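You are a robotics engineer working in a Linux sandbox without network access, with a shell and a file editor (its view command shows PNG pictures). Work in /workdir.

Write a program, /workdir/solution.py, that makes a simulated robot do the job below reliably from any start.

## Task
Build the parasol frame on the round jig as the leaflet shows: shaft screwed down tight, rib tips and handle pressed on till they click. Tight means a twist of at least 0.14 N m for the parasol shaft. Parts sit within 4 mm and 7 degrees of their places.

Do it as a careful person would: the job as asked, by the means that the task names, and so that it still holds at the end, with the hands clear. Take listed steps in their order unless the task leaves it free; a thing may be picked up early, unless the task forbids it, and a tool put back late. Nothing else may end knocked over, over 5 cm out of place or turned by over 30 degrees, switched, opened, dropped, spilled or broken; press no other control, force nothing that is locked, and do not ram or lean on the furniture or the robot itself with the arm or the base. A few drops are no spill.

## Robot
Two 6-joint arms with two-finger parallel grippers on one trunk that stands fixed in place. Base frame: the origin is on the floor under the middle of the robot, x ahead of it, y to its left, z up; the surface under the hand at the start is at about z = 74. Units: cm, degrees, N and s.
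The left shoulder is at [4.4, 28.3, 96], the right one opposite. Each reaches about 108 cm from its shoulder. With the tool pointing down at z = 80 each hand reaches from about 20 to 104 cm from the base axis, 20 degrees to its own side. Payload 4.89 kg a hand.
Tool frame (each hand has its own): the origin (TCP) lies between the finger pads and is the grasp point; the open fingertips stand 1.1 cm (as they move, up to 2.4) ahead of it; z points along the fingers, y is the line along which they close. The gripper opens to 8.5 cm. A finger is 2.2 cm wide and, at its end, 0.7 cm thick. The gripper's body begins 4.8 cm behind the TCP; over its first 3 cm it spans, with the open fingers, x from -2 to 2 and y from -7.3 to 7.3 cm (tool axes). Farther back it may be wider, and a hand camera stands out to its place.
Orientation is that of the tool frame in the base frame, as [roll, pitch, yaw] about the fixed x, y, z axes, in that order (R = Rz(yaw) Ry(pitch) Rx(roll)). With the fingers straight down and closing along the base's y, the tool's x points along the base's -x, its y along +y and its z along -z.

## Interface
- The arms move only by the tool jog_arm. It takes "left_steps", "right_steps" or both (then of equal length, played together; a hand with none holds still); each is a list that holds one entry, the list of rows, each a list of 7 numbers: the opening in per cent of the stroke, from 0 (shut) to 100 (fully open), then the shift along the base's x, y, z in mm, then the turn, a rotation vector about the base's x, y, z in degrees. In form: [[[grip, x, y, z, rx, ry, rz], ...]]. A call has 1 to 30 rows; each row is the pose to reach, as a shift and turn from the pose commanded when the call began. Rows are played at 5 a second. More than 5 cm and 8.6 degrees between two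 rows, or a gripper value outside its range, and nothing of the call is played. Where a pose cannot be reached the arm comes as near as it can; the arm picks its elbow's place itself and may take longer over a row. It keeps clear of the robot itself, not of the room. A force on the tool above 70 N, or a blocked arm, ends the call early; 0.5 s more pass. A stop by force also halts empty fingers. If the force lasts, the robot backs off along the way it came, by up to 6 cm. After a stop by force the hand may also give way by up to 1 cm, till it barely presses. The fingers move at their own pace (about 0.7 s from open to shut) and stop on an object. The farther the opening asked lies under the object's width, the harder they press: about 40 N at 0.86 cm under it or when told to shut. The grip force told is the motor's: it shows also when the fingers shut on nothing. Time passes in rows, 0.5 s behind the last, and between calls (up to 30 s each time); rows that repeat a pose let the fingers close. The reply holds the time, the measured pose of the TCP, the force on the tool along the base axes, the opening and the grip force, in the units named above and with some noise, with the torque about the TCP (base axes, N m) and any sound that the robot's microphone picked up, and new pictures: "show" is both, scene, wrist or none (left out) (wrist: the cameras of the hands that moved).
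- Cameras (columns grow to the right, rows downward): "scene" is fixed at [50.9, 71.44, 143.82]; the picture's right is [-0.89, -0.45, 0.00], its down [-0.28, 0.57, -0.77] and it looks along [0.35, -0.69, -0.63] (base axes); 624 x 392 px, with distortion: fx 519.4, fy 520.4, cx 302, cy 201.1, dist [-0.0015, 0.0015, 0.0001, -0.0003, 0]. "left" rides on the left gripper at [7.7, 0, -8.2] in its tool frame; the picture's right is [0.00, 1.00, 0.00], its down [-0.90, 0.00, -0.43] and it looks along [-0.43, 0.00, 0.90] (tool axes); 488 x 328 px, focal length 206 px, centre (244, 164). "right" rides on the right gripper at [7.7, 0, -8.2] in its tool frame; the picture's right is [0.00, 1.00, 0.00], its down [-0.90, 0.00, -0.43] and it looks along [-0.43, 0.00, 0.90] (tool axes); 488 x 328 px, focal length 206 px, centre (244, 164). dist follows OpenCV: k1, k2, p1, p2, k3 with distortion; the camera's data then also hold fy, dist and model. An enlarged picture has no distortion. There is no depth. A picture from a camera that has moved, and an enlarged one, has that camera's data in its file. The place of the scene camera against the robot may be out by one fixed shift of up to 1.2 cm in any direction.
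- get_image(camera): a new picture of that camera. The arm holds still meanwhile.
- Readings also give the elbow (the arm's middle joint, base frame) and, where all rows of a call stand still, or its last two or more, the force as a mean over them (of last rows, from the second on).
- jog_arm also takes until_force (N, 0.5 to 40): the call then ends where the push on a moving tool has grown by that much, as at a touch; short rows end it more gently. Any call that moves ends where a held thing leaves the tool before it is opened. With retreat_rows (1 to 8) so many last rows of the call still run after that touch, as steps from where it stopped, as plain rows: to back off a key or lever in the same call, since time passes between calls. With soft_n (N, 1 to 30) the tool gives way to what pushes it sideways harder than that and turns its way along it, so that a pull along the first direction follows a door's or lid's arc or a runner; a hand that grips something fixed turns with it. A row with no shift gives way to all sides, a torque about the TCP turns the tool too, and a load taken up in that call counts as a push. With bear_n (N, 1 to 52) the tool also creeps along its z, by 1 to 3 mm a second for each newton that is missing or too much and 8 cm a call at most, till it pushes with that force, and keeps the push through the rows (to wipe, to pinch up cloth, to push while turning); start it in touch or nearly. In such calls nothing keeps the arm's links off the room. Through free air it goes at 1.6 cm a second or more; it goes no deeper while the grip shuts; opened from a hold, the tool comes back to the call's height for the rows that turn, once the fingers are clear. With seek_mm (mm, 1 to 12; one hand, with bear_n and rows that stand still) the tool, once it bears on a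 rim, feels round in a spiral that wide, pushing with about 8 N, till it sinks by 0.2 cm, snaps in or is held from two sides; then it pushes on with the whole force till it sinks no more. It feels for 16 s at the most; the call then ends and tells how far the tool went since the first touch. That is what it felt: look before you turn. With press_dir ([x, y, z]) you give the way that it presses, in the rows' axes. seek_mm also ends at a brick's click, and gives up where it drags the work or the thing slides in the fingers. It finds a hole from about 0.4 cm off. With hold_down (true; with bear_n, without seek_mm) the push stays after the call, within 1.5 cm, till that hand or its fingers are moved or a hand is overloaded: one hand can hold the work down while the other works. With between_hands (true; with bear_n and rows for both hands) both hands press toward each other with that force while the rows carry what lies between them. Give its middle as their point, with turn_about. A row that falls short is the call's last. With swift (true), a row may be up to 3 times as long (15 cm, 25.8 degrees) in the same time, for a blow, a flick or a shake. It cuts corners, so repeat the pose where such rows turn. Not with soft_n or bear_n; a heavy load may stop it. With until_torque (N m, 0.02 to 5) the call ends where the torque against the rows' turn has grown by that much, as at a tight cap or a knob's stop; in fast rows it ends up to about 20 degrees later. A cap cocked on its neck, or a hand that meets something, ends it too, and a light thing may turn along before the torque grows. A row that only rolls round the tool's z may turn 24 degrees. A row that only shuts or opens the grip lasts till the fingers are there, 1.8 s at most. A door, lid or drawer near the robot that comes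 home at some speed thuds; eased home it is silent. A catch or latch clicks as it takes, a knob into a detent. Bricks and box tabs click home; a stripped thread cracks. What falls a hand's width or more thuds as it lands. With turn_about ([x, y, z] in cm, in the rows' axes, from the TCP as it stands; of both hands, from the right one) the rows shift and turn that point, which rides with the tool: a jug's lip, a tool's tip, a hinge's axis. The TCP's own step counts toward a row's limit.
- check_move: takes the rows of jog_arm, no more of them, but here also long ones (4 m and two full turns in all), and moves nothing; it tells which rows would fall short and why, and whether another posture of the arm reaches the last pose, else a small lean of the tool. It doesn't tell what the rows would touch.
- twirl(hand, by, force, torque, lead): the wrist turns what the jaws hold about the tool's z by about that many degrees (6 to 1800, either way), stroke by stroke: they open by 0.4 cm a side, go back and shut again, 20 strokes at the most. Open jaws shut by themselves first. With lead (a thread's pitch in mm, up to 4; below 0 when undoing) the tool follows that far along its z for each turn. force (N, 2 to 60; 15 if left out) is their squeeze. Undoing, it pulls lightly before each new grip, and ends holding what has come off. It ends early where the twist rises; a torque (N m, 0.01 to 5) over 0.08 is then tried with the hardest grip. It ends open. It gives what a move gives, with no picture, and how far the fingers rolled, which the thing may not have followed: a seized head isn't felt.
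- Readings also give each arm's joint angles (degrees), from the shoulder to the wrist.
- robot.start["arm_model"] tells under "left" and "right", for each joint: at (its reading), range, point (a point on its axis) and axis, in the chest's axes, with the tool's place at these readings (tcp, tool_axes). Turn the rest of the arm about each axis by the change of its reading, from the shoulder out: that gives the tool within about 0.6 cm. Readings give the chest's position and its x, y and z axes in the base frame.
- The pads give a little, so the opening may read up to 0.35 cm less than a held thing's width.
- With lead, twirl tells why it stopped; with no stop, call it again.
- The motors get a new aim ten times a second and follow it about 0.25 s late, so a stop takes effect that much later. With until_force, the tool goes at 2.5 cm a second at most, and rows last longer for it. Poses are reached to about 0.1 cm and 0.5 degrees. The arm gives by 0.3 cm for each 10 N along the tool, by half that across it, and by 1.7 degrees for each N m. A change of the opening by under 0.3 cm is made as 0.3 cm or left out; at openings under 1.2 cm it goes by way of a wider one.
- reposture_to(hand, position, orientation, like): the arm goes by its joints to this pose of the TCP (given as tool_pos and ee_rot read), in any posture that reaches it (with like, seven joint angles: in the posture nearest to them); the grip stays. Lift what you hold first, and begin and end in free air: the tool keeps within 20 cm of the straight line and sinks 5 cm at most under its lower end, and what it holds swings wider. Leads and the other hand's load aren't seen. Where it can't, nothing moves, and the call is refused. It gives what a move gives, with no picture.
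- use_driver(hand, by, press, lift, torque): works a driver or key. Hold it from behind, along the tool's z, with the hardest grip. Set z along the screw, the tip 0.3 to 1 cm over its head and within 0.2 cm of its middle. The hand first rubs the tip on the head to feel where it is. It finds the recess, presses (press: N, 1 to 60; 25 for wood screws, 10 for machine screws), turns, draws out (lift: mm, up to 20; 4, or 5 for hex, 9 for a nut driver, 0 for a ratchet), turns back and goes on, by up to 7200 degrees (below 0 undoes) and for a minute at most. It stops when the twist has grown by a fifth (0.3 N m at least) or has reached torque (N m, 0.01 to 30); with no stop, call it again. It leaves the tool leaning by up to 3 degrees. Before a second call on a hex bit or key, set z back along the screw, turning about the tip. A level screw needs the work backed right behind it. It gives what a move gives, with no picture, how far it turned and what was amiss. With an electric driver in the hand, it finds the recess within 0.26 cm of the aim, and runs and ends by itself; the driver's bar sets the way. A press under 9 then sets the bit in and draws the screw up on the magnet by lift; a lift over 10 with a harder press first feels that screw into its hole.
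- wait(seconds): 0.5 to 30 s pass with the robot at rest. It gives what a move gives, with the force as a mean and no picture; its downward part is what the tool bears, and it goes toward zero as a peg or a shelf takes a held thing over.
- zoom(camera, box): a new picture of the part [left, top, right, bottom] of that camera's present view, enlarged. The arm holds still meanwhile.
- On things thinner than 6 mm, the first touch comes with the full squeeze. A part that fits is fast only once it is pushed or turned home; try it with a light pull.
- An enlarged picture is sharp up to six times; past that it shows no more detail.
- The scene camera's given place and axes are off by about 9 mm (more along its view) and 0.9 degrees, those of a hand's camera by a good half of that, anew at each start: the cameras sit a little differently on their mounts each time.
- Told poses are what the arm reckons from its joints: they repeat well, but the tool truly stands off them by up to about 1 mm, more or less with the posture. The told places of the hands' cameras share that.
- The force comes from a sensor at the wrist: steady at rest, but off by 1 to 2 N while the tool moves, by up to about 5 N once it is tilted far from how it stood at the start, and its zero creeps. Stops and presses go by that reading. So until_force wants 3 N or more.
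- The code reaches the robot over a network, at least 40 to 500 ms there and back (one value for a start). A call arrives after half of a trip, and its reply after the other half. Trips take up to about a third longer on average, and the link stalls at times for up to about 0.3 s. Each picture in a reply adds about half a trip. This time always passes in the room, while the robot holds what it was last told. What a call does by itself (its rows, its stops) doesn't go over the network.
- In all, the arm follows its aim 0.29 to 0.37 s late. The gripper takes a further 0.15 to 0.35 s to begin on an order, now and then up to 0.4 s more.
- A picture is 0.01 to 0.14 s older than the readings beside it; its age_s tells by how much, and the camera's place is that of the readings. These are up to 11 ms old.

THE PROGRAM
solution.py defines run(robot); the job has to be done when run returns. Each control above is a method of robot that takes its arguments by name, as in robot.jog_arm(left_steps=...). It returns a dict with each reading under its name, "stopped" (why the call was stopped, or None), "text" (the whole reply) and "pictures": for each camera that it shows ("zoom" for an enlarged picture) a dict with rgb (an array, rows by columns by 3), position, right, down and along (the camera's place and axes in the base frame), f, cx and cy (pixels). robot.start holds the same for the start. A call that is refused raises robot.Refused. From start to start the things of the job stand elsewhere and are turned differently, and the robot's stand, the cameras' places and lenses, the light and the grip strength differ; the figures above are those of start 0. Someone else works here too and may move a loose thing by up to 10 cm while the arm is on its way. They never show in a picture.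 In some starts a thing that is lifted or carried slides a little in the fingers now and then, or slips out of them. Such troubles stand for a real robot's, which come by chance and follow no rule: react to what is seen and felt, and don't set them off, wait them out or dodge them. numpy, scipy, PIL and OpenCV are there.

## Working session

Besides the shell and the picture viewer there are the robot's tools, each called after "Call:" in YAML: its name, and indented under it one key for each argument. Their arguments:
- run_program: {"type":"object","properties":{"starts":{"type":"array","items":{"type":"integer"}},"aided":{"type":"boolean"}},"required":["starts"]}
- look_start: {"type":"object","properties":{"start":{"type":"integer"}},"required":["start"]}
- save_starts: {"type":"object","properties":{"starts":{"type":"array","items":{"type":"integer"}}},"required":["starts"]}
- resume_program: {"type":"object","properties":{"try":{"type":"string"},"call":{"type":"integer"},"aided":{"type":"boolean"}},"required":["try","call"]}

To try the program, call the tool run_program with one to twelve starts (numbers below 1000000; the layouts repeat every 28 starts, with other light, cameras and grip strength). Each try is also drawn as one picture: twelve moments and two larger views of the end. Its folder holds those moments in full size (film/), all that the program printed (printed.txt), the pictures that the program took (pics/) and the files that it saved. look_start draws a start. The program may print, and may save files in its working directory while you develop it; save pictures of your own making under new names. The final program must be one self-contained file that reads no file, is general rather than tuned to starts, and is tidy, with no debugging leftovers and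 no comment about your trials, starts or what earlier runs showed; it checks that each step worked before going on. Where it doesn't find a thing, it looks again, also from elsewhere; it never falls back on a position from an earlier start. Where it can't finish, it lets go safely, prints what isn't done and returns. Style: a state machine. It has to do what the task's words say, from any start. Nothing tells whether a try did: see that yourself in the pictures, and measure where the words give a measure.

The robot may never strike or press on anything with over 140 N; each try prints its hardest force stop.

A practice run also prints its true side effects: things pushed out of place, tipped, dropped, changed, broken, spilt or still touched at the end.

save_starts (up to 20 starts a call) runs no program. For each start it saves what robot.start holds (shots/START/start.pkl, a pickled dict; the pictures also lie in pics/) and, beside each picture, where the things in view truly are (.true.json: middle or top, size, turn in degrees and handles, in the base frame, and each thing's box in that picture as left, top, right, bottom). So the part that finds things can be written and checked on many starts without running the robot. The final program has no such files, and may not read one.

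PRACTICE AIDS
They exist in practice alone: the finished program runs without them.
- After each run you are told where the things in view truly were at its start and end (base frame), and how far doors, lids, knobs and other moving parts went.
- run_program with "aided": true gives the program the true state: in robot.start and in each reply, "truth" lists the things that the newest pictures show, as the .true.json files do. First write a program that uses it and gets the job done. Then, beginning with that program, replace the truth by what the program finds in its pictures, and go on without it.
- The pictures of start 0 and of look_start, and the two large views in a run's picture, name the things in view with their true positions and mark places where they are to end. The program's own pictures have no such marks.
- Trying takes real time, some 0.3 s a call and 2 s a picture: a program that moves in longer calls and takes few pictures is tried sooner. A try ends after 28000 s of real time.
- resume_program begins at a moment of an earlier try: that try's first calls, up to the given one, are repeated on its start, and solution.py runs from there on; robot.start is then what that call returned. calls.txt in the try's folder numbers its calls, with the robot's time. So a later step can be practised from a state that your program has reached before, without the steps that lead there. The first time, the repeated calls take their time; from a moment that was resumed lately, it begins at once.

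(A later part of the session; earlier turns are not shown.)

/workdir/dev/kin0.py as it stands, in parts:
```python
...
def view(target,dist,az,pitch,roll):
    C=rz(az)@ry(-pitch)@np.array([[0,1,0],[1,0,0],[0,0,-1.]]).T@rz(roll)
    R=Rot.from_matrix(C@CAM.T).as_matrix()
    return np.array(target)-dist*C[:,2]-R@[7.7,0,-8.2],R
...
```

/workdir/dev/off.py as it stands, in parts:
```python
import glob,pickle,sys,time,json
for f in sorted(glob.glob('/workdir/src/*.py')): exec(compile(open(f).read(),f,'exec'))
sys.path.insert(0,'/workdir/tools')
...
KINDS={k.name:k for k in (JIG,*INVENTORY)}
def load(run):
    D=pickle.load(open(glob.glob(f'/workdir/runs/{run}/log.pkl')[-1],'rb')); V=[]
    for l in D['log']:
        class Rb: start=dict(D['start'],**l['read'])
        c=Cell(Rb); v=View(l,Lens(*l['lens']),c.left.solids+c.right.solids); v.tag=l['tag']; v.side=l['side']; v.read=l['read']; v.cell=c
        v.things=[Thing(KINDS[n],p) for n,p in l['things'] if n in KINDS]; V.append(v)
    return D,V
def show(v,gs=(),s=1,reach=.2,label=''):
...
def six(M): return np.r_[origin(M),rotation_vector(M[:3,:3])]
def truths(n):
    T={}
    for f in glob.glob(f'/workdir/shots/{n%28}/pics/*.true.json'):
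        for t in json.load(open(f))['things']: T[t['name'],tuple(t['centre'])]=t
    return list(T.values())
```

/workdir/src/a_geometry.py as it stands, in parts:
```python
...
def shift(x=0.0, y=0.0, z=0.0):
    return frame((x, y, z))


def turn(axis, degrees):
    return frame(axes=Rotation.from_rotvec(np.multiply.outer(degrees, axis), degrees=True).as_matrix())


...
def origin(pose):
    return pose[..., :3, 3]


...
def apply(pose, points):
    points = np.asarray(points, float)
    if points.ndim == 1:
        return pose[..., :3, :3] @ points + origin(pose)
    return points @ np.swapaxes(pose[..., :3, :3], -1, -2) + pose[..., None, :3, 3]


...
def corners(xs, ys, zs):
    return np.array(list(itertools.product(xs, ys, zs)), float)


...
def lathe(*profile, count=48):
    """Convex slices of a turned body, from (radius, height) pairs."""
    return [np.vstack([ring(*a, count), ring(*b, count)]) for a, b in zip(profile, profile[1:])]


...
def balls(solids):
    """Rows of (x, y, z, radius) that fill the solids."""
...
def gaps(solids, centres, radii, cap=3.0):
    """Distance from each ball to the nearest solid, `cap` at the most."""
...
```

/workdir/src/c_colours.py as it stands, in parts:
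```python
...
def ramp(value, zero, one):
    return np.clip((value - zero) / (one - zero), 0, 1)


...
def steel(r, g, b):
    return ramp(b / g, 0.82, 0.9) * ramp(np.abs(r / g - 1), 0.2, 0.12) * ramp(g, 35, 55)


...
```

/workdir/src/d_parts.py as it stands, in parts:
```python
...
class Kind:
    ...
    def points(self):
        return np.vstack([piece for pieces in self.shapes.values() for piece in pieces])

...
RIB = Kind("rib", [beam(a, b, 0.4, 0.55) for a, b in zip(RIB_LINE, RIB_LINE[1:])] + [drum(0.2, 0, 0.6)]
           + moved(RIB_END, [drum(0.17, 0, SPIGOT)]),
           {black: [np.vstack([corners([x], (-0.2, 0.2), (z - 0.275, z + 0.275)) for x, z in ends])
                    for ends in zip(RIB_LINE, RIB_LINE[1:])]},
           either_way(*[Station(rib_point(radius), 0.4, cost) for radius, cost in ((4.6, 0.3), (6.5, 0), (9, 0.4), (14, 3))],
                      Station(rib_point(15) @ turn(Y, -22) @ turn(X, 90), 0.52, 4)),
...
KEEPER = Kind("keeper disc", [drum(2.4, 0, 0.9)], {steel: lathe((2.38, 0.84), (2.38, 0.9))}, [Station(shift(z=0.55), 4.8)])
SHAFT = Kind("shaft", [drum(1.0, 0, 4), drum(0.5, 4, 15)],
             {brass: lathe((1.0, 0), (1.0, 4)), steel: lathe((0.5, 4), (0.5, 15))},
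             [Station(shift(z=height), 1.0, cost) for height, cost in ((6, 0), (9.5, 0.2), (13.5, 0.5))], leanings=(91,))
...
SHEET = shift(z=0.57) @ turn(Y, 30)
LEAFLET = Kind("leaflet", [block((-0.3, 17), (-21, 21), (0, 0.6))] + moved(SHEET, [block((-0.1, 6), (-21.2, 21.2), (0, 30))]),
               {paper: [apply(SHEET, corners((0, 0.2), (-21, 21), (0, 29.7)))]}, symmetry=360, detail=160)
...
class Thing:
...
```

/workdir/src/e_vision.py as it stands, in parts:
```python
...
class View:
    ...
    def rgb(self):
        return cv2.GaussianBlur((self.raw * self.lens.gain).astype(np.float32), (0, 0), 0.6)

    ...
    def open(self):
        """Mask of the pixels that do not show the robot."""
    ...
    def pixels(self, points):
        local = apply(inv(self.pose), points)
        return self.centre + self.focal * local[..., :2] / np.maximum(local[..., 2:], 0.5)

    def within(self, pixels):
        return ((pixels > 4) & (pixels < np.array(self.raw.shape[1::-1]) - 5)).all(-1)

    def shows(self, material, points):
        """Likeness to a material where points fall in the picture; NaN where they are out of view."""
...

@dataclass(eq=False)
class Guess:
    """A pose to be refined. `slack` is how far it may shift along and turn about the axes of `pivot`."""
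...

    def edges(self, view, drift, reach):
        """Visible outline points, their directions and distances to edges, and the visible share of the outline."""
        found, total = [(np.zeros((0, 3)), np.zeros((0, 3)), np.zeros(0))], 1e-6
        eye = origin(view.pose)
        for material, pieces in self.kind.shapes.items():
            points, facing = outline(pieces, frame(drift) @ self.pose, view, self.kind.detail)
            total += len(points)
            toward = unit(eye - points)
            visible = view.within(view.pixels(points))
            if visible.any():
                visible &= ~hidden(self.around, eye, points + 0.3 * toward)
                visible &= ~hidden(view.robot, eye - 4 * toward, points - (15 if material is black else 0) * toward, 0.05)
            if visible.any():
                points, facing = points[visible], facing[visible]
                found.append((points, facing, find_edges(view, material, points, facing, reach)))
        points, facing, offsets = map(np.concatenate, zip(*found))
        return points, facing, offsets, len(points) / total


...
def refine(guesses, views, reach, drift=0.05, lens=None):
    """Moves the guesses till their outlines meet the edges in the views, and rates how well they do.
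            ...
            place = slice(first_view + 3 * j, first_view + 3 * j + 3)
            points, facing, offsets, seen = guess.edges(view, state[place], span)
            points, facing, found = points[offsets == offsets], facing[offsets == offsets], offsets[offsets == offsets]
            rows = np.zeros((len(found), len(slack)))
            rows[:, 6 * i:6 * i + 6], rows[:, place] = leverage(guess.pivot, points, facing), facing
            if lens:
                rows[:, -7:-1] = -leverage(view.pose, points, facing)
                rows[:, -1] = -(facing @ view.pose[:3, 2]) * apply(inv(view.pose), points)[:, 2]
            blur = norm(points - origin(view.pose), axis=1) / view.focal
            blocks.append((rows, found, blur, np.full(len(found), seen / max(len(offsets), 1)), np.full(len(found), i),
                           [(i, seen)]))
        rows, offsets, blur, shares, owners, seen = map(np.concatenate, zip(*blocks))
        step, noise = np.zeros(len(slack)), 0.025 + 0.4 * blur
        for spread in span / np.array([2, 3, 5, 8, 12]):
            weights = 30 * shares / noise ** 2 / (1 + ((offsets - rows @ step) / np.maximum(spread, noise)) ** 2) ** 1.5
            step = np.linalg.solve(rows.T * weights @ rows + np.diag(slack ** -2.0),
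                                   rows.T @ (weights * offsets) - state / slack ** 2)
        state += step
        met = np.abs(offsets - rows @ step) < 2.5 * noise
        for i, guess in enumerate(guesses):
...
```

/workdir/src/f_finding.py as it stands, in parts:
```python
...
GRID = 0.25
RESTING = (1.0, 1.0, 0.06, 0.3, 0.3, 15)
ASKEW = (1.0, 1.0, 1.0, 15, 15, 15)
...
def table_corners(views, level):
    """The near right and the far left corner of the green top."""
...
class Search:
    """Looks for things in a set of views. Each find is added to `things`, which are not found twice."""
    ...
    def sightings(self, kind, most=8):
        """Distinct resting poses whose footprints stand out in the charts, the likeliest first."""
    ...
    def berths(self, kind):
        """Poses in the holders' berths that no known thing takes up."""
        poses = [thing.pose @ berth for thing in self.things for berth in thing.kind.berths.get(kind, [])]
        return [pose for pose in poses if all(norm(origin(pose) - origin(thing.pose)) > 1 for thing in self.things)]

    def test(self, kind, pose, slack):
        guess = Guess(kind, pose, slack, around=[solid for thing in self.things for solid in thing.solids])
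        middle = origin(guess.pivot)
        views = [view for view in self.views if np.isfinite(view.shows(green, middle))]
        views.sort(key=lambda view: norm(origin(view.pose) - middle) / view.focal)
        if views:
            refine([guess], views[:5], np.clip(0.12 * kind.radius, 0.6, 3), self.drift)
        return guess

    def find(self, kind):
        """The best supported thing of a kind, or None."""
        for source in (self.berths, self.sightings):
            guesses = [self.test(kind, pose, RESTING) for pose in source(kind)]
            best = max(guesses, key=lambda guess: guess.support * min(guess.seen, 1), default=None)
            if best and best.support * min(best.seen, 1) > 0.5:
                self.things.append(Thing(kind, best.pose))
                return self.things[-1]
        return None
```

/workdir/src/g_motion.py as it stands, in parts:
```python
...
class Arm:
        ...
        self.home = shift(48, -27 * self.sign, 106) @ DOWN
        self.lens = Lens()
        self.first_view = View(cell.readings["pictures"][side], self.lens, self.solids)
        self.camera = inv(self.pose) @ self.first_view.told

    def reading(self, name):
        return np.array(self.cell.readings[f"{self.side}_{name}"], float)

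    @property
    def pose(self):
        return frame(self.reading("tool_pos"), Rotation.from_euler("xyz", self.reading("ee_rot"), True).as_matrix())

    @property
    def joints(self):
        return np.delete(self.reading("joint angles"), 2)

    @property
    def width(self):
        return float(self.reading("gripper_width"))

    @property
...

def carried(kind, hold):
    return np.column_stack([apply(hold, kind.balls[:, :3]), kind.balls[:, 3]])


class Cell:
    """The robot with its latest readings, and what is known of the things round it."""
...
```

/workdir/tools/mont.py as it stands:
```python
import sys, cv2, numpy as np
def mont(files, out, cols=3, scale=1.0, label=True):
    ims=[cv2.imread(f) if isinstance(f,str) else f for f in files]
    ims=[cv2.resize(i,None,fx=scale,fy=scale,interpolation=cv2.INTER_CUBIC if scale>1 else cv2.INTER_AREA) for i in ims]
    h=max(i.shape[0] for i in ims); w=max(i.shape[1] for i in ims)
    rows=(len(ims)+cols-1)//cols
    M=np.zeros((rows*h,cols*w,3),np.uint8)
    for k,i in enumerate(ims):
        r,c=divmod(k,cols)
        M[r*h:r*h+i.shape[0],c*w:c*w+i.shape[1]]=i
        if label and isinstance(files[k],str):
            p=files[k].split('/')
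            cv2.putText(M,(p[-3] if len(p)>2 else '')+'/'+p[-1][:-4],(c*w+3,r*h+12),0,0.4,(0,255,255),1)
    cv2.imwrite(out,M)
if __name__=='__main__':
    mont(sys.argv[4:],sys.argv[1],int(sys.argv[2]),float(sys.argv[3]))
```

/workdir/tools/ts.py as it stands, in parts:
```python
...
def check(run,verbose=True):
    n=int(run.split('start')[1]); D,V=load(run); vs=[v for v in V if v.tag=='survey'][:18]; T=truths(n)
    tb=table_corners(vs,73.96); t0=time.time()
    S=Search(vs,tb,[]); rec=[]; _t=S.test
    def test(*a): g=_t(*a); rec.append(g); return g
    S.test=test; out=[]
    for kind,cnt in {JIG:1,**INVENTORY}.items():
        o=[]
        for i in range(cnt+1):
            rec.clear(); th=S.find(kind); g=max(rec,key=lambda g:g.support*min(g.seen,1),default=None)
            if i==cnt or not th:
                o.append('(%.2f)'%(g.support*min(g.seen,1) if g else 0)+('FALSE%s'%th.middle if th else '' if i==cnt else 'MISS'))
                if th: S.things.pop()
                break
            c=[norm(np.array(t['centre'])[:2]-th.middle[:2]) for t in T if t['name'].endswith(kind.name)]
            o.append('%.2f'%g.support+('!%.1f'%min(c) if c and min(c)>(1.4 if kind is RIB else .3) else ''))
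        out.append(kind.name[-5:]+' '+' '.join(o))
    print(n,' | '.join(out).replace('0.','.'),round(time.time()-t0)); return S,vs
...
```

View /workdir/tmp/m.png

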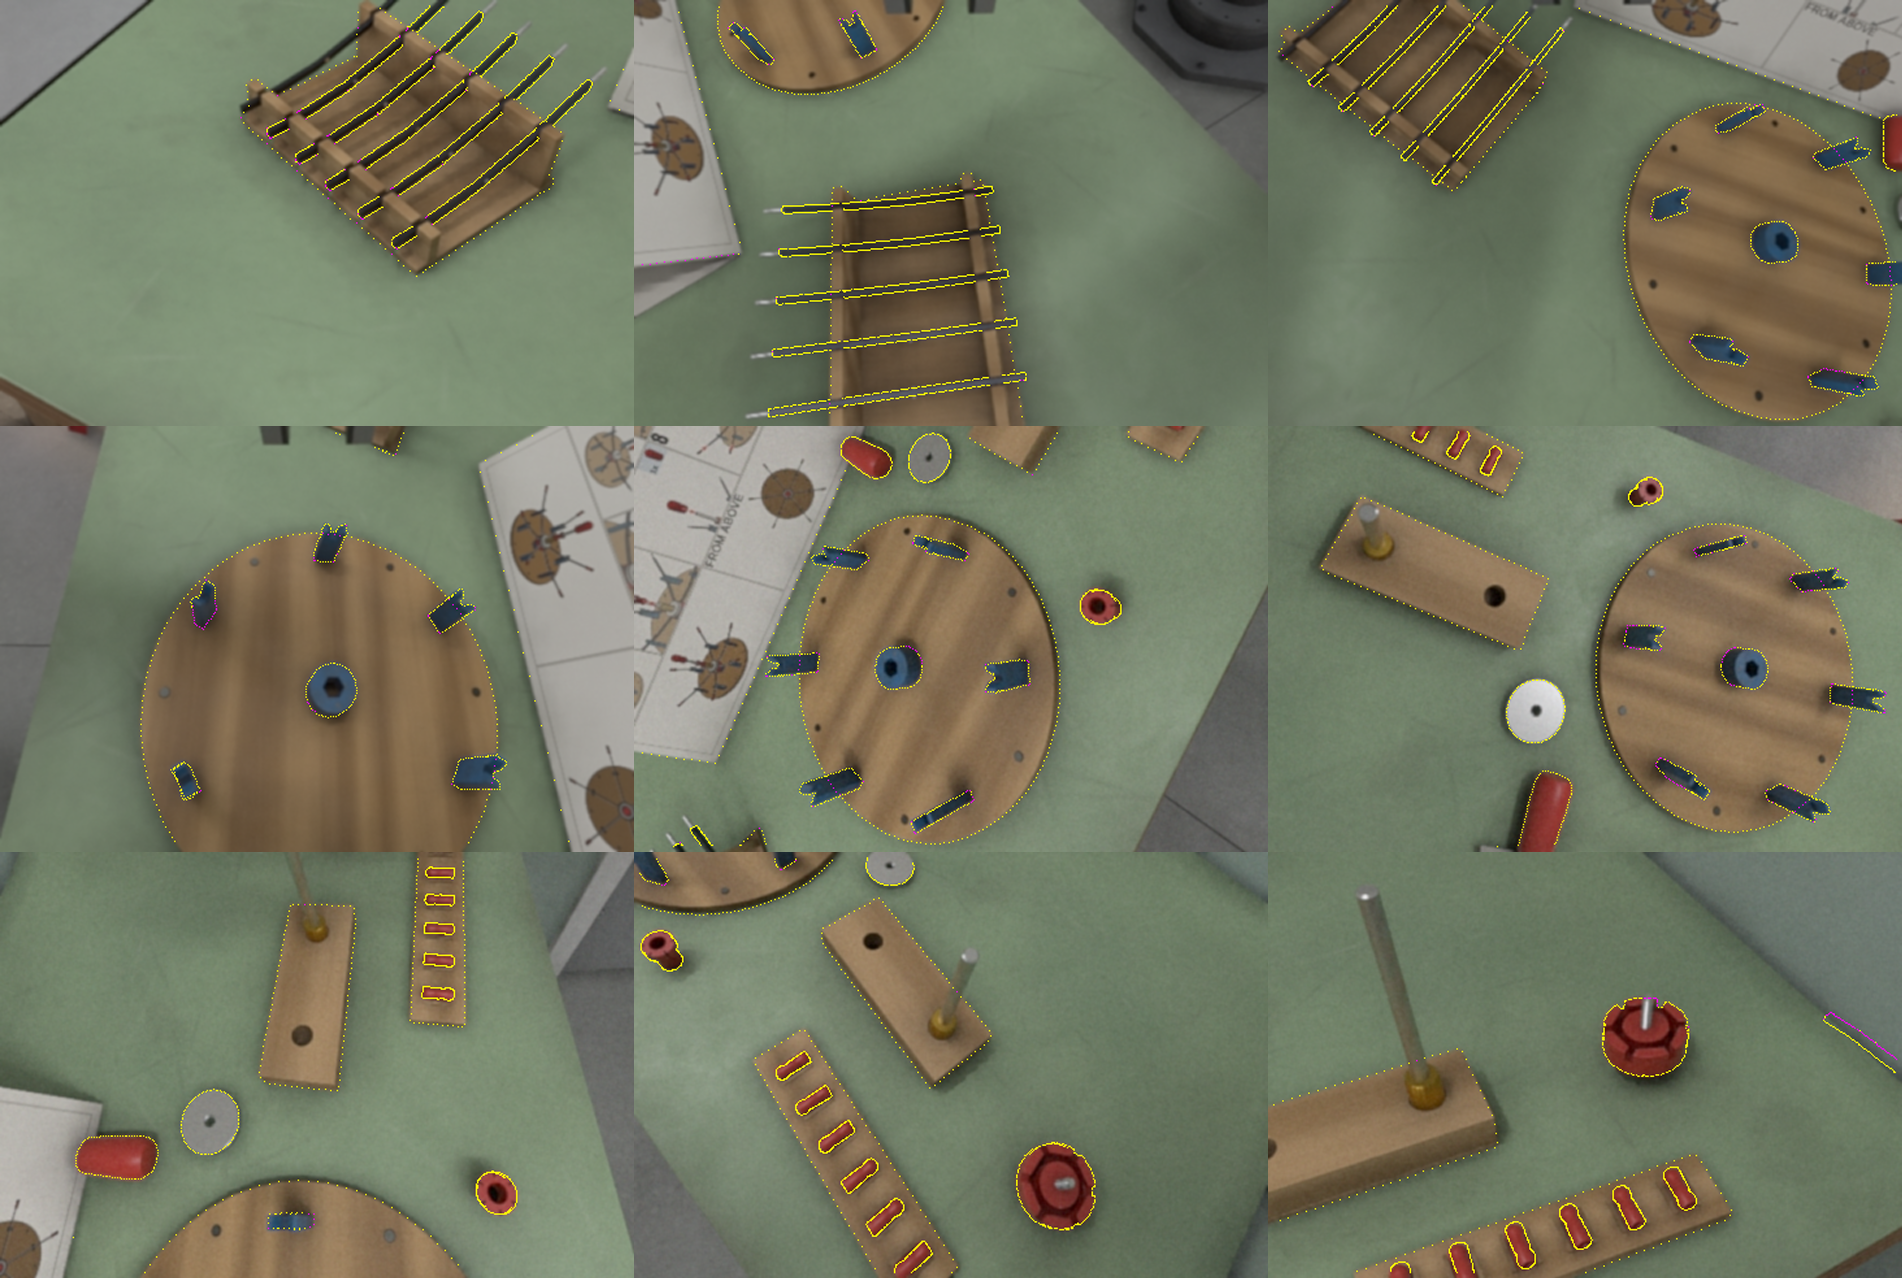

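```bash
cd /workdir && cat > tmp/t1.py <<'E'
exec(open('/workdir/dev/off.py').read())
LAY=pickle.load(open('tmp/lay.pkl','rb')); ims=[]
for n in (0,5,8,9,11,13):
    D,V=load(f'016_start{n}'); vs=[v for v in V if v.tag=='survey']
    th=[Thing(KINDS[k],p) for k,p in LAY[n] if k not in('shaft','rib')]; S=Search(vs,table_corners(vs,73.96),th)
    gs=[S.test(SHAFT,p,RESTING) for p in S.berths(SHAFT)]; T=[t for t in truths(n) if 'shaft' in t['name']][0]['centre']
    print(n,T,[(origin(g.pose),round(g.support,2),round(g.seen,1)) for g in gs],[(round(g.support,2),round(g.seen,1)) for g in [S.test(RIB,p,RESTING) for p in S.berths(RIB)]])
    for v in sorted(vs[1::2],key=lambda v:norm(v.pixels(np.array(T))-v.centre))[:2]:
        px=lambda z:v.pixels(np.r_[T[:2],z]).round().astype(int)
        print('   ',[v.rgb[p[1],p[0]].round() for p in map(px,(77.6,80,84,88)) if v.within(p)])
        ims.append(show(v,[Thing(SHAFT,shift(*T[:2],74.4))],1,.3))
    if n==11:
        for p in S.sightings(LEAFLET): g=S.test(LEAFLET,p,RESTING); print(six(p),six(g.pose),round(g.support,2))
mont(ims,'tmp/m.png',4,1)
E
python3 tmp/t1.py
```

```text
0 [75.8, -25.2, 81.9] [(array([ 75.81, -25.23,  74.34]), np.float64(0.37), np.float64(3.9)), (array([ 75.79, -15.53,  74.37]), np.float64(0.01), np.float64(3.5))] [(np.float64(0.88), np.float64(4.3)), (np.float64(0.81), np.float64(3.8)), (np.float64(0.82), np.float64(4.1)), (np.float64(0.78), np.float64(3.7)), (np.float64(0.83), np.float64(4.3)), (np.float64(0.89), np.float64(4.3))]
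    [array([102.,  78.,  36.], dtype=float32), array([91., 73., 44.], dtype=float32), array([86., 76., 53.], dtype=float32), array([81., 74., 55.], dtype=float32)]
    [array([76., 60., 23.], dtype=float32), array([74., 68., 43.], dtype=float32), array([73., 71., 50.], dtype=float32), array([70., 71., 51.], dtype=float32)]
5 [86.1, -51.3, 81.9] [(array([ 86.1 , -51.49,  74.37]), np.float64(0.3), np.float64(3.7)), (array([ 81.49, -42.69,  74.37]), np.float64(0.0), np.float64(3.8))] [(np.float64(0.63), np.float64(4.1)), (np.float64(0.49), np.float64(4.2)), (np.float64(0.82), np.float64(3.6)), (np.float64(0.83), np.float64(3.9)), (np.float64(0.92), np.float64(4.0)), (np.float64(0.82), np.float64(3.8))]
    [array([80., 62., 23.], dtype=float32), array([70., 55., 30.], dtype=float32), array([63., 55., 38.], dtype=float32), array([61., 58., 41.], dtype=float32)]
    []
8 [93.3, -26.5, 81.9] [(array([ 93.29, -26.5 ,  74.35]), np.float64(0.28), np.float64(3.6)), (array([ 92.04, -16.35,  74.33]), np.float64(0.0), np.float64(3.5))] [(np.float64(0.92), np.float64(4.5)), (np.float64(0.88), np.float64(4.4)), (np.float64(0.85), np.float64(4.1)), (np.float64(0.94), np.float64(3.5)), (np.float64(0.86), np.float64(3.8)), (np.float64(0.93), np.float64(3.6))]
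    [array([81., 62., 29.], dtype=float32), array([77., 64., 42.], dtype=float32), array([69., 67., 48.], dtype=float32), array([65., 62., 44.], dtype=float32)]
    []
9 [86.0, -32.1, 81.9] [(array([ 85.91, -32.08,  74.33]), np.float64(0.31), np.float64(3.7)), (array([ 87.67, -22.1 ,  74.35]), np.float64(0.03), np.float64(3.6))] [(np.float64(0.68), np.float64(4.5)), (np.float64(0.72), np.float64(4.4)), (np.float64(0.77), np.float64(4.4)), (np.float64(0.77), np.float64(4.3)), (np.float64(0.78), np.float64(4.0)), (np.float64(0.31), np.float64(3.3))]
    [array([74., 59., 25.], dtype=float32), array([88., 71., 47.], dtype=float32), array([73., 69., 50.], dtype=float32)]
    [array([85., 64., 27.], dtype=float32), array([73., 61., 41.], dtype=float32), array([68., 67., 49.], dtype=float32), array([65., 69., 49.], dtype=float32)]
11 [105.5, -49.9, 81.9] [(array([105.45, -50.02,  74.31]), np.float64(0.29), np.float64(3.5)), (array([103.82, -40.21,  74.3 ]), np.float64(0.0), np.float64(3.3))] [(np.float64(0.89), np.float64(4.2)), (np.float64(0.85), np.float64(4.1)), (np.float64(0.84), np.float64(3.8)), (np.float64(0.86), np.float64(4.5)), (np.float64(0.87), np.float64(4.5)), (np.float64(0.86), np.float64(4.3))]
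    []
    [array([66., 48.,  9.], dtype=float32), array([61., 55., 37.], dtype=float32), array([60., 58., 42.], dtype=float32), array([53., 57., 45.], dtype=float32)]
[ 114.75   -5.01   73.96   -0.     -0.   -176.3 ] [ 114.03   -5.39   73.96    0.02    0.   -178.82] 0.05
[99.75 -5.92 73.96  0.    0.    3.22] [101.26  -6.12  73.96  -0.05  -0.05   3.57] 0.61
[118.2    2.5   73.96   0.     0.    93.46] [118.78   3.16  73.96   0.01  -0.01  94.46] 0.08
[117.23  17.74  73.96   0.     0.   -86.05] [116.26  17.15  73.96   0.03  -0.02 -79.96] 0.21
[119.25  18.72  73.96  -0.    -0.   -95.72] [119.32  17.86  73.97   0.02   0.02 -98.25] 0.06
[117.69   3.78  73.96   0.     0.    83.8 ] [117.73   3.24  73.96  -0.01   0.02  83.48] 0.09
[ 113.39   -4.93   73.96   -0.     -0.   -169.85] [ 112.6    -5.34   73.96   -0.     -0.02 -172.08] 0.12
[99.24 -3.95 73.96  0.    0.   -2.26] [100.76  -4.58  73.96  -0.    -0.01   2.34] 0.39
13 [102.5, -26.0, 81.9] [(array([102.5 , -25.97,  74.32]), np.float64(0.29), np.float64(3.3)), (array([107.44, -18.03,  74.35]), np.float64(0.02), np.float64(3.4))] [(np.float64(0.83), np.float64(4.1)), (np.float64(0.7), np.float64(4.4)), (np.float64(0.7), np.float64(4.5)), (np.float64(0.68), np.float64(4.5)), (np.float64(0.75), np.float64(4.5)), (np.float64(0.75), np.float64(4.5))]
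    [array([80., 60., 17.], dtype=float32)]
    []
```

View /workdir/tmp/m.png

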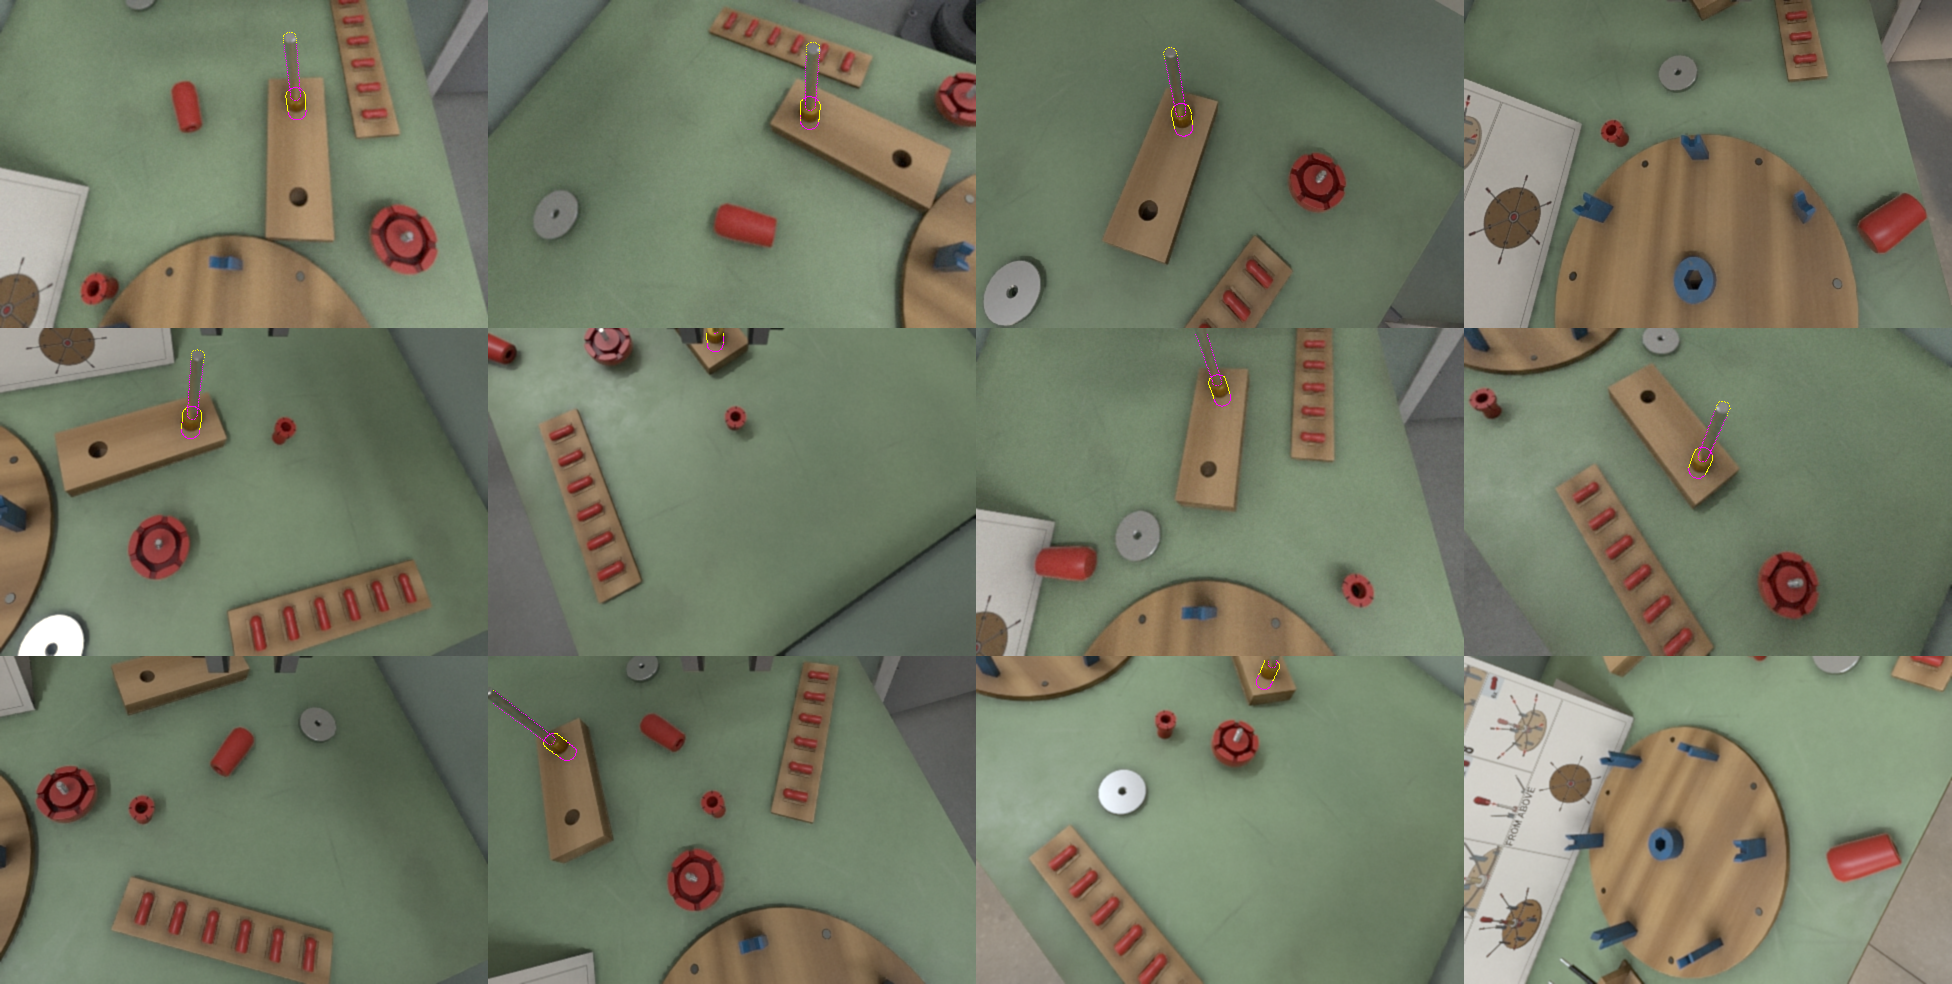

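```bash
cd /workdir && python3 - <<'E'
def sub(p,*pairs):
    p='/workdir/src/'+p; s=open(p).read()
    for a,b in zip(pairs[::2],pairs[1::2]):
        assert s.count(a)==1,(a,s.count(a)); s=s.replace(a,b)
    open(p,'w').write(s)
import inspect
open('/workdir/tools/ed.py','w').write('''def sub(p,*pairs):
    import glob
    p=glob.glob('/workdir/src/'+p+'*')[0] if not p.startswith('/') else p; s=open(p).read()
    for a,b in zip(pairs[::2],pairs[1::2]):
        if isinstance(a,tuple):
            assert s.count(a[0])==1,(a[0],s.count(a[0])); i=s.index(a[0]); j=s.index(a[1],i+1) if a[1] else len(s); s=s[:i]+b+s[j:]
        else:
            assert s.count(a)==1,(a,s.count(a)); s=s.replace(a,b)
    open(p,'w').write(s)
''')
E
cat > tools/e <<'E'
#!/bin/bash
(echo "import sys; sys.path.insert(0,'/workdir/tools'); from ed import sub"; cat) | python3 -
E
chmod +x tools/e; tools/e <<'E'
sub('c_','''def paper(''','''def mirror(r, g, b):
    """Polished steel, seen from above. From the side it shows what is round it, and only contrast tells its edges."""
    return steel(r, g, b)


def paper(''')
sub('d_','steel: lathe((0.5, 4), (0.5, 15))','mirror: lathe((0.5, 4), (0.5, 15))',
'{paper: [apply(SHEET, corners((0, 0.2), (-21, 21), (0, 29.7)))]}, symmetry=360, detail=160)','{paper: [apply(SHEET, corners((0, 0.2), (-21, 21), (0, 29.7))), corners((0, 15), (-21, 21), (0, 0.4))]},\n               symmetry=360, detail=160)')
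sub('e_','''    ending = inside[:, 2:-10] * np.maximum(1 - inside[:, 10:-2], 0.5 * ramp(contrast, 4, 14) * (material is steel))
''','''    ending = ramp(contrast, 3, 13) if material is mirror else inside[:, 2:-10] * (1 - inside[:, 10:-2])
''')
E
cat > tmp/t1.py <<'E'
exec(open('/workdir/dev/off.py').read())
LAY=pickle.load(open('tmp/lay.pkl','rb')); ims=[]
for n,k in ((9,5),(5,1)):
    D,V=load(f'016_start{n}'); vs=[v for v in V if v.tag=='survey']
    th=[Thing(KINDS[k],p) for k,p in LAY[n] if k not in('shaft','rib')]; S=Search(vs,table_corners(vs,73.96),th)
    p=S.berths(RIB)[k]; g=S.test(RIB,p,RESTING); print(six(inv(p)@g.pose),g.support)
    for v in vs[1:7:2]: ims.append(show(v,[Thing(RIB,p)],2,.3))
for n in (11,9,0):
    D,V=load(f'016_start{n}'); vs=[v for v in V if v.tag=='survey']
    p=dict(LAY[n]).get('leaflet',shift(101.26,-6.12,73.96)@turn(Z,3.57))
    ims.append(show(vs[16 if n!=9 else 0],[Thing(LEAFLET,p)],2,.5))
mont(ims,'tmp/m.png',3,.68)
E
python3 tmp/t1.py
```

```text
[ 0.14  0.04 -0.03  0.   -0.01  0.08] 0.3118762640875953
[-0.02  0.    0.    0.01 -0.02 -0.05] 0.4864355329531751
```

View /workdir/tmp/m.png

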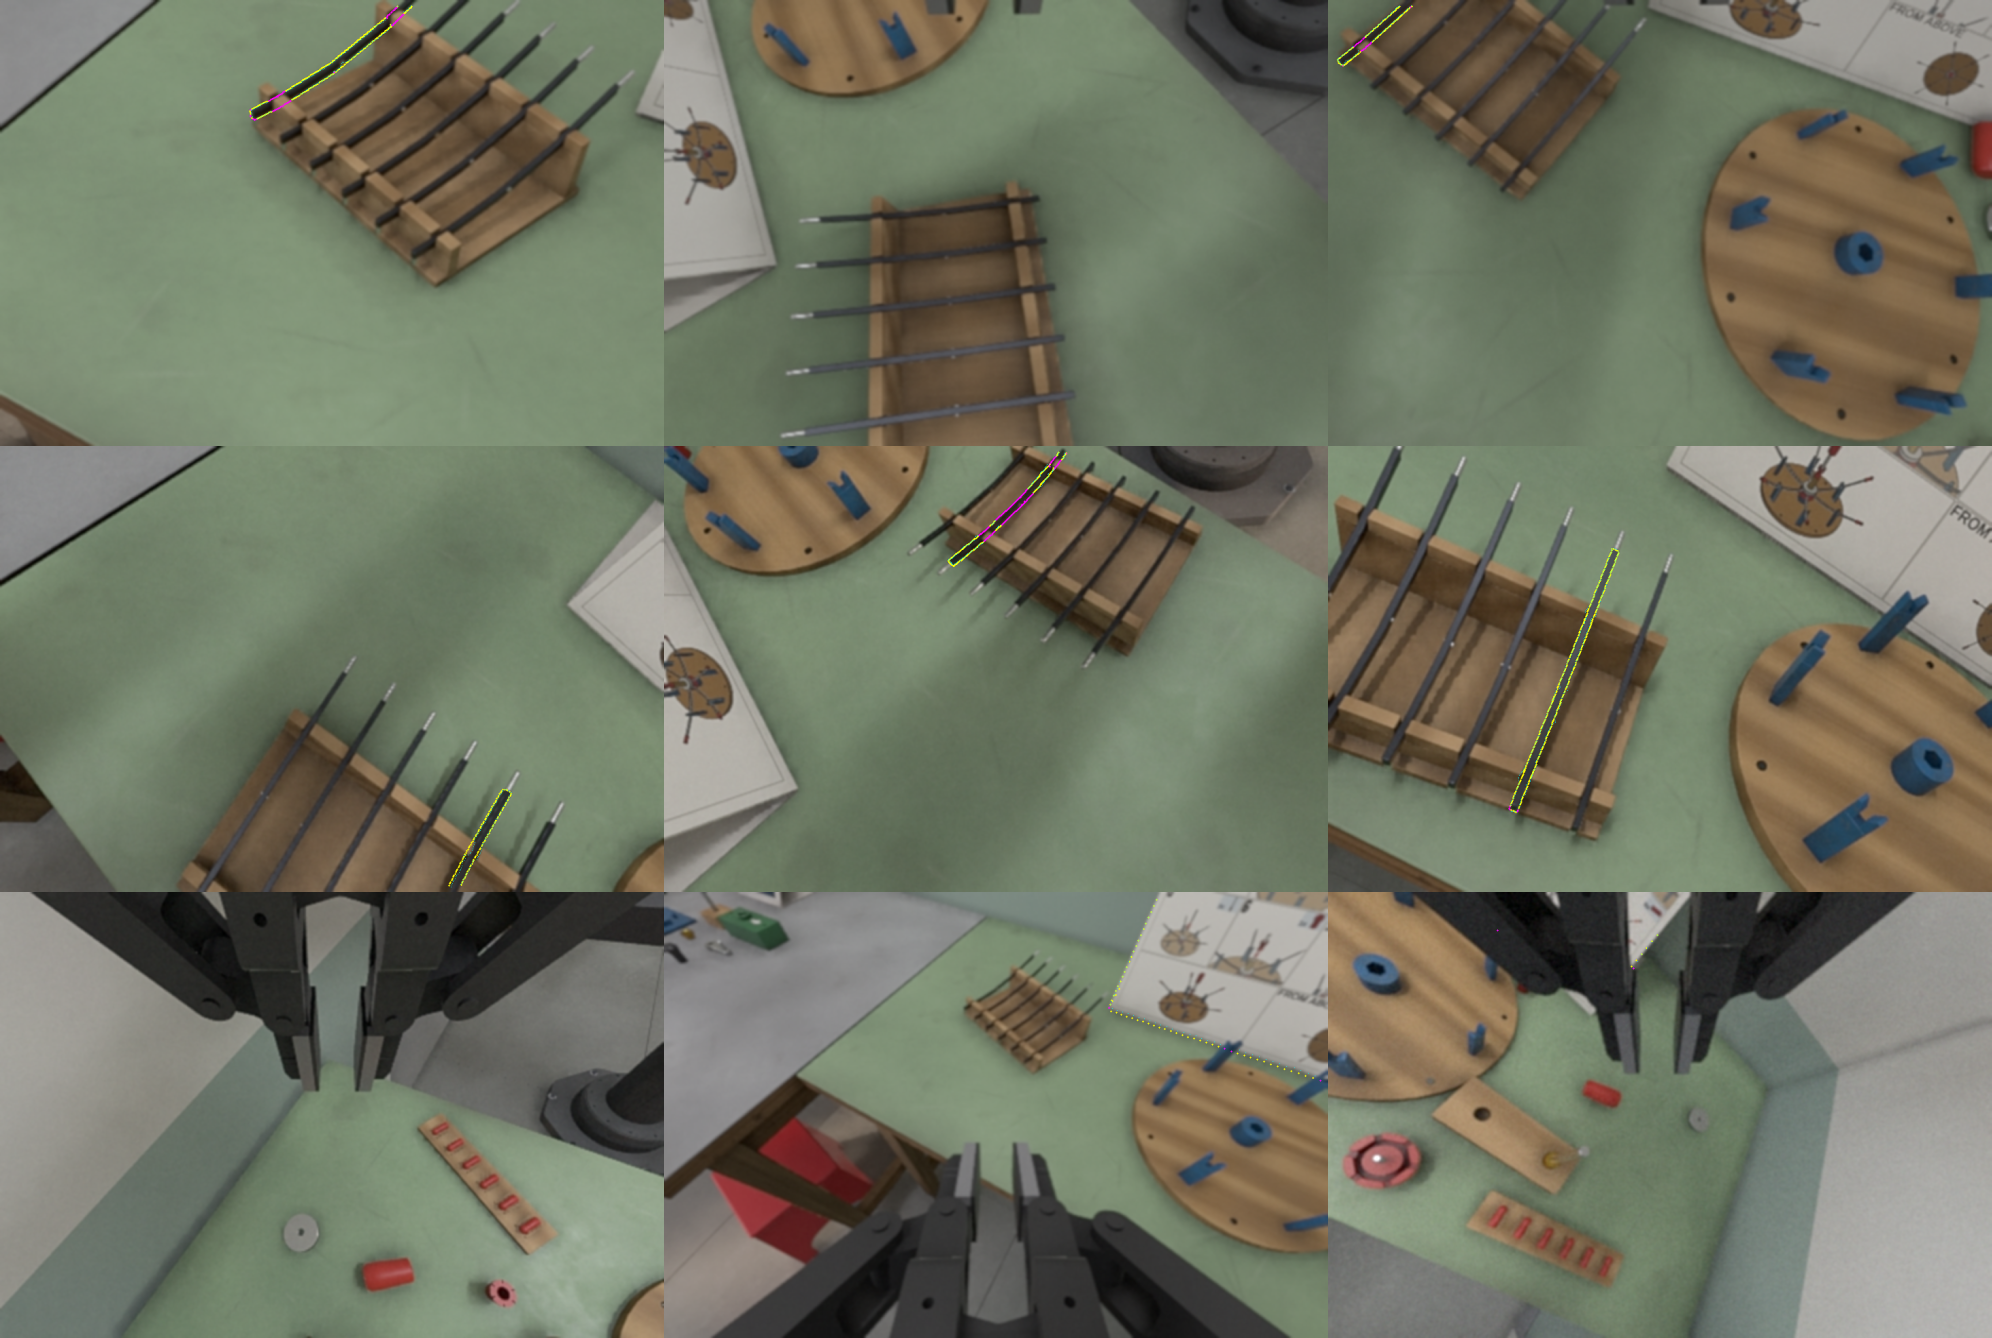

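```bash
cd /workdir && tools/e <<'E'
sub('f_',("    def test(self",None),'''    def test(self, kind, pose, slack):
        """Refines a pose in the views that show it largest."""
        guess = Guess(kind, pose, slack, around=[solid for thing in self.things for solid in thing.solids])
        middle = origin(guess.pivot)
        views = [view for view in self.views if np.isfinite(view.shows(green, apply(pose, kind.points))).mean() > 0.4]
        views.sort(key=lambda view: view.grain(middle))
        views = views[:2] + [view for view in views[2:6] if view.grain(middle) < 1.5 * views[1].grain(middle)]
        if views:
            refine([guess], views, np.clip(0.12 * kind.radius, 0.6, 3), self.drift)
        return guess

    def has_room(self, guess):
        """Whether a guess lies on the table and outside of the known things."""
        body = carried(guess.kind, guess.pose)
        inside = (body[:, :2] > self.table[0, 0, :2] + [-5, 0.8]) & (body[:, :2] < self.table[-1, -1, :2] + [-0.8, 5])
        return not guess.kind.stations or inside.mean() > 0.8 and (gaps(guess.around, body[:, :3], body[:, 3]) > -0.3).mean() > 0.9

    def find(self, kind):
        """The best supported thing of a kind, in a berth or else anywhere, or None."""
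        guesses = [guess for pose in self.berths(kind) if (guess := self.test(kind, pose, BERTHED)).rating > 0.4]
        if not guesses:
            guesses = [guess for pose in self.sightings(kind)
                       if (guess := self.test(kind, pose, RESTING)).rating > 0.5 and self.has_room(guess)]
        if not guesses:
            return None
        self.things.append(Thing(kind, max(guesses, key=lambda guess: guess.rating).pose))
        return self.things[-1]
''','RESTING = (','BERTHED = (0.3, 0.3, 0.06, 0.5, 0.5, 1)\nRESTING = (')
sub('e_','''    def within(self''','''    def grain(self, points):
        """The size of a pixel at these points."""
        return norm(points - origin(self.pose), axis=-1) / self.focal

    def within(self''','''            blur = norm(points - origin(view.pose), axis=1) / view.focal
            blocks.append((rows, found, blur, np.full(len(found), seen / max(len(offsets), 1)), np.full(len(found), i),
                           [(i, seen)]))
''','''            blocks.append((rows, found, view.grain(points), np.full(len(found), seen / max(len(offsets), 1)),
                           np.full(len(found), i), [(i, seen)]))
''','''    def edges(self''','''    @property
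    def rating(self):
        return self.support * min(self.seen, 1)

    def edges(self''')
sub('g_','''def carried(kind, hold):
    return np.column_stack([apply(hold, kind.balls[:, :3]), kind.balls[:, 3]])


''','')
sub('d_','''@dataclass(eq=False)
class Thing:''','''def carried(kind, pose):
    """The balls that fill a thing in a pose."""
    return np.column_stack([apply(pose, kind.balls[:, :3]), kind.balls[:, 3]])


@dataclass(eq=False)
class Thing:''')
sub('/workdir/tools/ts.py','g=max(rec,','g=max([g for g in rec if (th and g.pose is th.pose) or S.has_room(g) or g.slack is BERTHED],')
E
python3 tools/ts.py runs/016*
```

```text
0 jig .83 (.04) | aflet .76 (.19) | rack .91 (.28) | stand .94 (.20) | tray .95 (.00) | crown .98 (.35) | andle 1.00 (.26) | unner .99 (.42) | shaft .78 (.35) |  disc 1.00 (.31) | b tip 1.00 1.00 1.00 (.05)MISS | rib .95 .94 .94 .93 .90 .79 (.00) 20
11 jig .84 (.01) | aflet (.41)MISS | rack .91 (.66)FALSE[107.97 -45.71  76.31] | stand 1.00 (.34) | tray .86 (.25) | crown .98 (.29) | andle 1.00 (.31) | unner .99 (.43) | shaft .81 (.05) |  disc 1.00 (.34) | b tip 1.00 1.00 1.00 .99 (.03)MISS | rib .99 .97 .97 .95 .93 .93 (.00) 18
13 jig .83 (.02) | aflet .74 (.02) | rack .86 (.51)FALSE[108.55 -22.27  76.31] | stand .95 (.23) | tray .97 (.28) | crown .98 (.43) | andle 1.00 (.27) | unner 1.00 (.44) | shaft .84 (.36) |  disc .99 (.00) | b tip .98 (.00)MISS | rib .99 .96 .96 .95 .95 .95 (.52)FALSE[12.88  59.72  74.16] 18
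5 jig .83 (.01) | aflet .75 (.06) | rack .93 (.33) | stand .96 (.15) | tray .94 (.21) | crown 1.00 (.38) | andle .99 (.28) | unner 1.00 (.00) | shaft .79 (.42) |  disc 1.00 (.30) | b tip (.01)MISS | rib .94 .90 .87 .81 .78 .78 (.00) 18
8 jig .88 (.01) | aflet .68 (.03) | rack .86 (.38) | stand .98 (.37) | tray .87 (.24) | crown .98 (.28) | andle 1.00 (.29) | unner 1.00 (.35) | shaft .80 (.40) |  disc .66 (.00) | b tip .99 (.00)MISS | rib .98 .97 .97 .94 .94 .94 (.00) 20
9 jig .86 (.03) | aflet .72 (.07) | rack .88 (.33) | stand .98 (.17) | tray .98 (.34) | crown .97 (.37) | andle 1.00 (.32) | unner 1.00 (.00) | shaft .77 (.43) |  disc .99 (.00) | b tip (.00)MISS | rib .99 .99 .96 .95 .93 .89 (.00) 18
```

```bash
cd /workdir && tools/e <<'E'
sub('f_',("        body = carried(","    def find("),'''        centres = carried(guess.kind, guess.pose)[:, :3]
        on_table = (centres[:, 0] < self.table[-1, -1, 0] - 1) & (centres[:, 1] > self.table[0, 0, 1] + 1)
        return (on_table & (gaps(guess.around, centres, 0) > 0)).mean() > 0.85

''')
E
cat > tmp/t1.py <<'E'
exec(open('/workdir/dev/off.py').read())
LAY=pickle.load(open('tmp/lay.pkl','rb')); ims=[]
_r=refine
def refine(gs,vs,*a,**k):
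    global used; used=vs; _r(gs,vs,*a,**k)
for n,kind in ((11,LEAFLET),(8,KEEPER)):
    D,V=load(f'016_start{n}'); vs=[v for v in V if v.tag=='survey']
    th=[Thing(KINDS[k],p) for k,p in LAY[n] if k in('jig',)]; S=Search(vs,table_corners(vs,73.96),th)
    gs=[S.test(kind,p,RESTING) for p in S.sightings(kind)]; i=np.argmax([g.rating for g in gs]); p=S.sightings(kind)[i]; g=S.test(kind,p,RESTING); print(six(p),six(g.pose),g.rating,len(used))
    ims+=[show(v,[g],1,.5) for v in used[:4]]
mont(ims,'tmp/m.png',4,1)
E
python3 tmp/t1.py
```

```text
[99.24 -3.95 73.96  0.    0.   -2.26] [101.47  -6.81  73.96   0.01  -0.04   4.2 ] 0.4143836889054737 2
[ 76.75 -12.25  73.96   0.     0.     0.  ] [ 76.7  -12.17  73.96  -0.02  -0.01  -3.28] 0.6594594594594596 5
```

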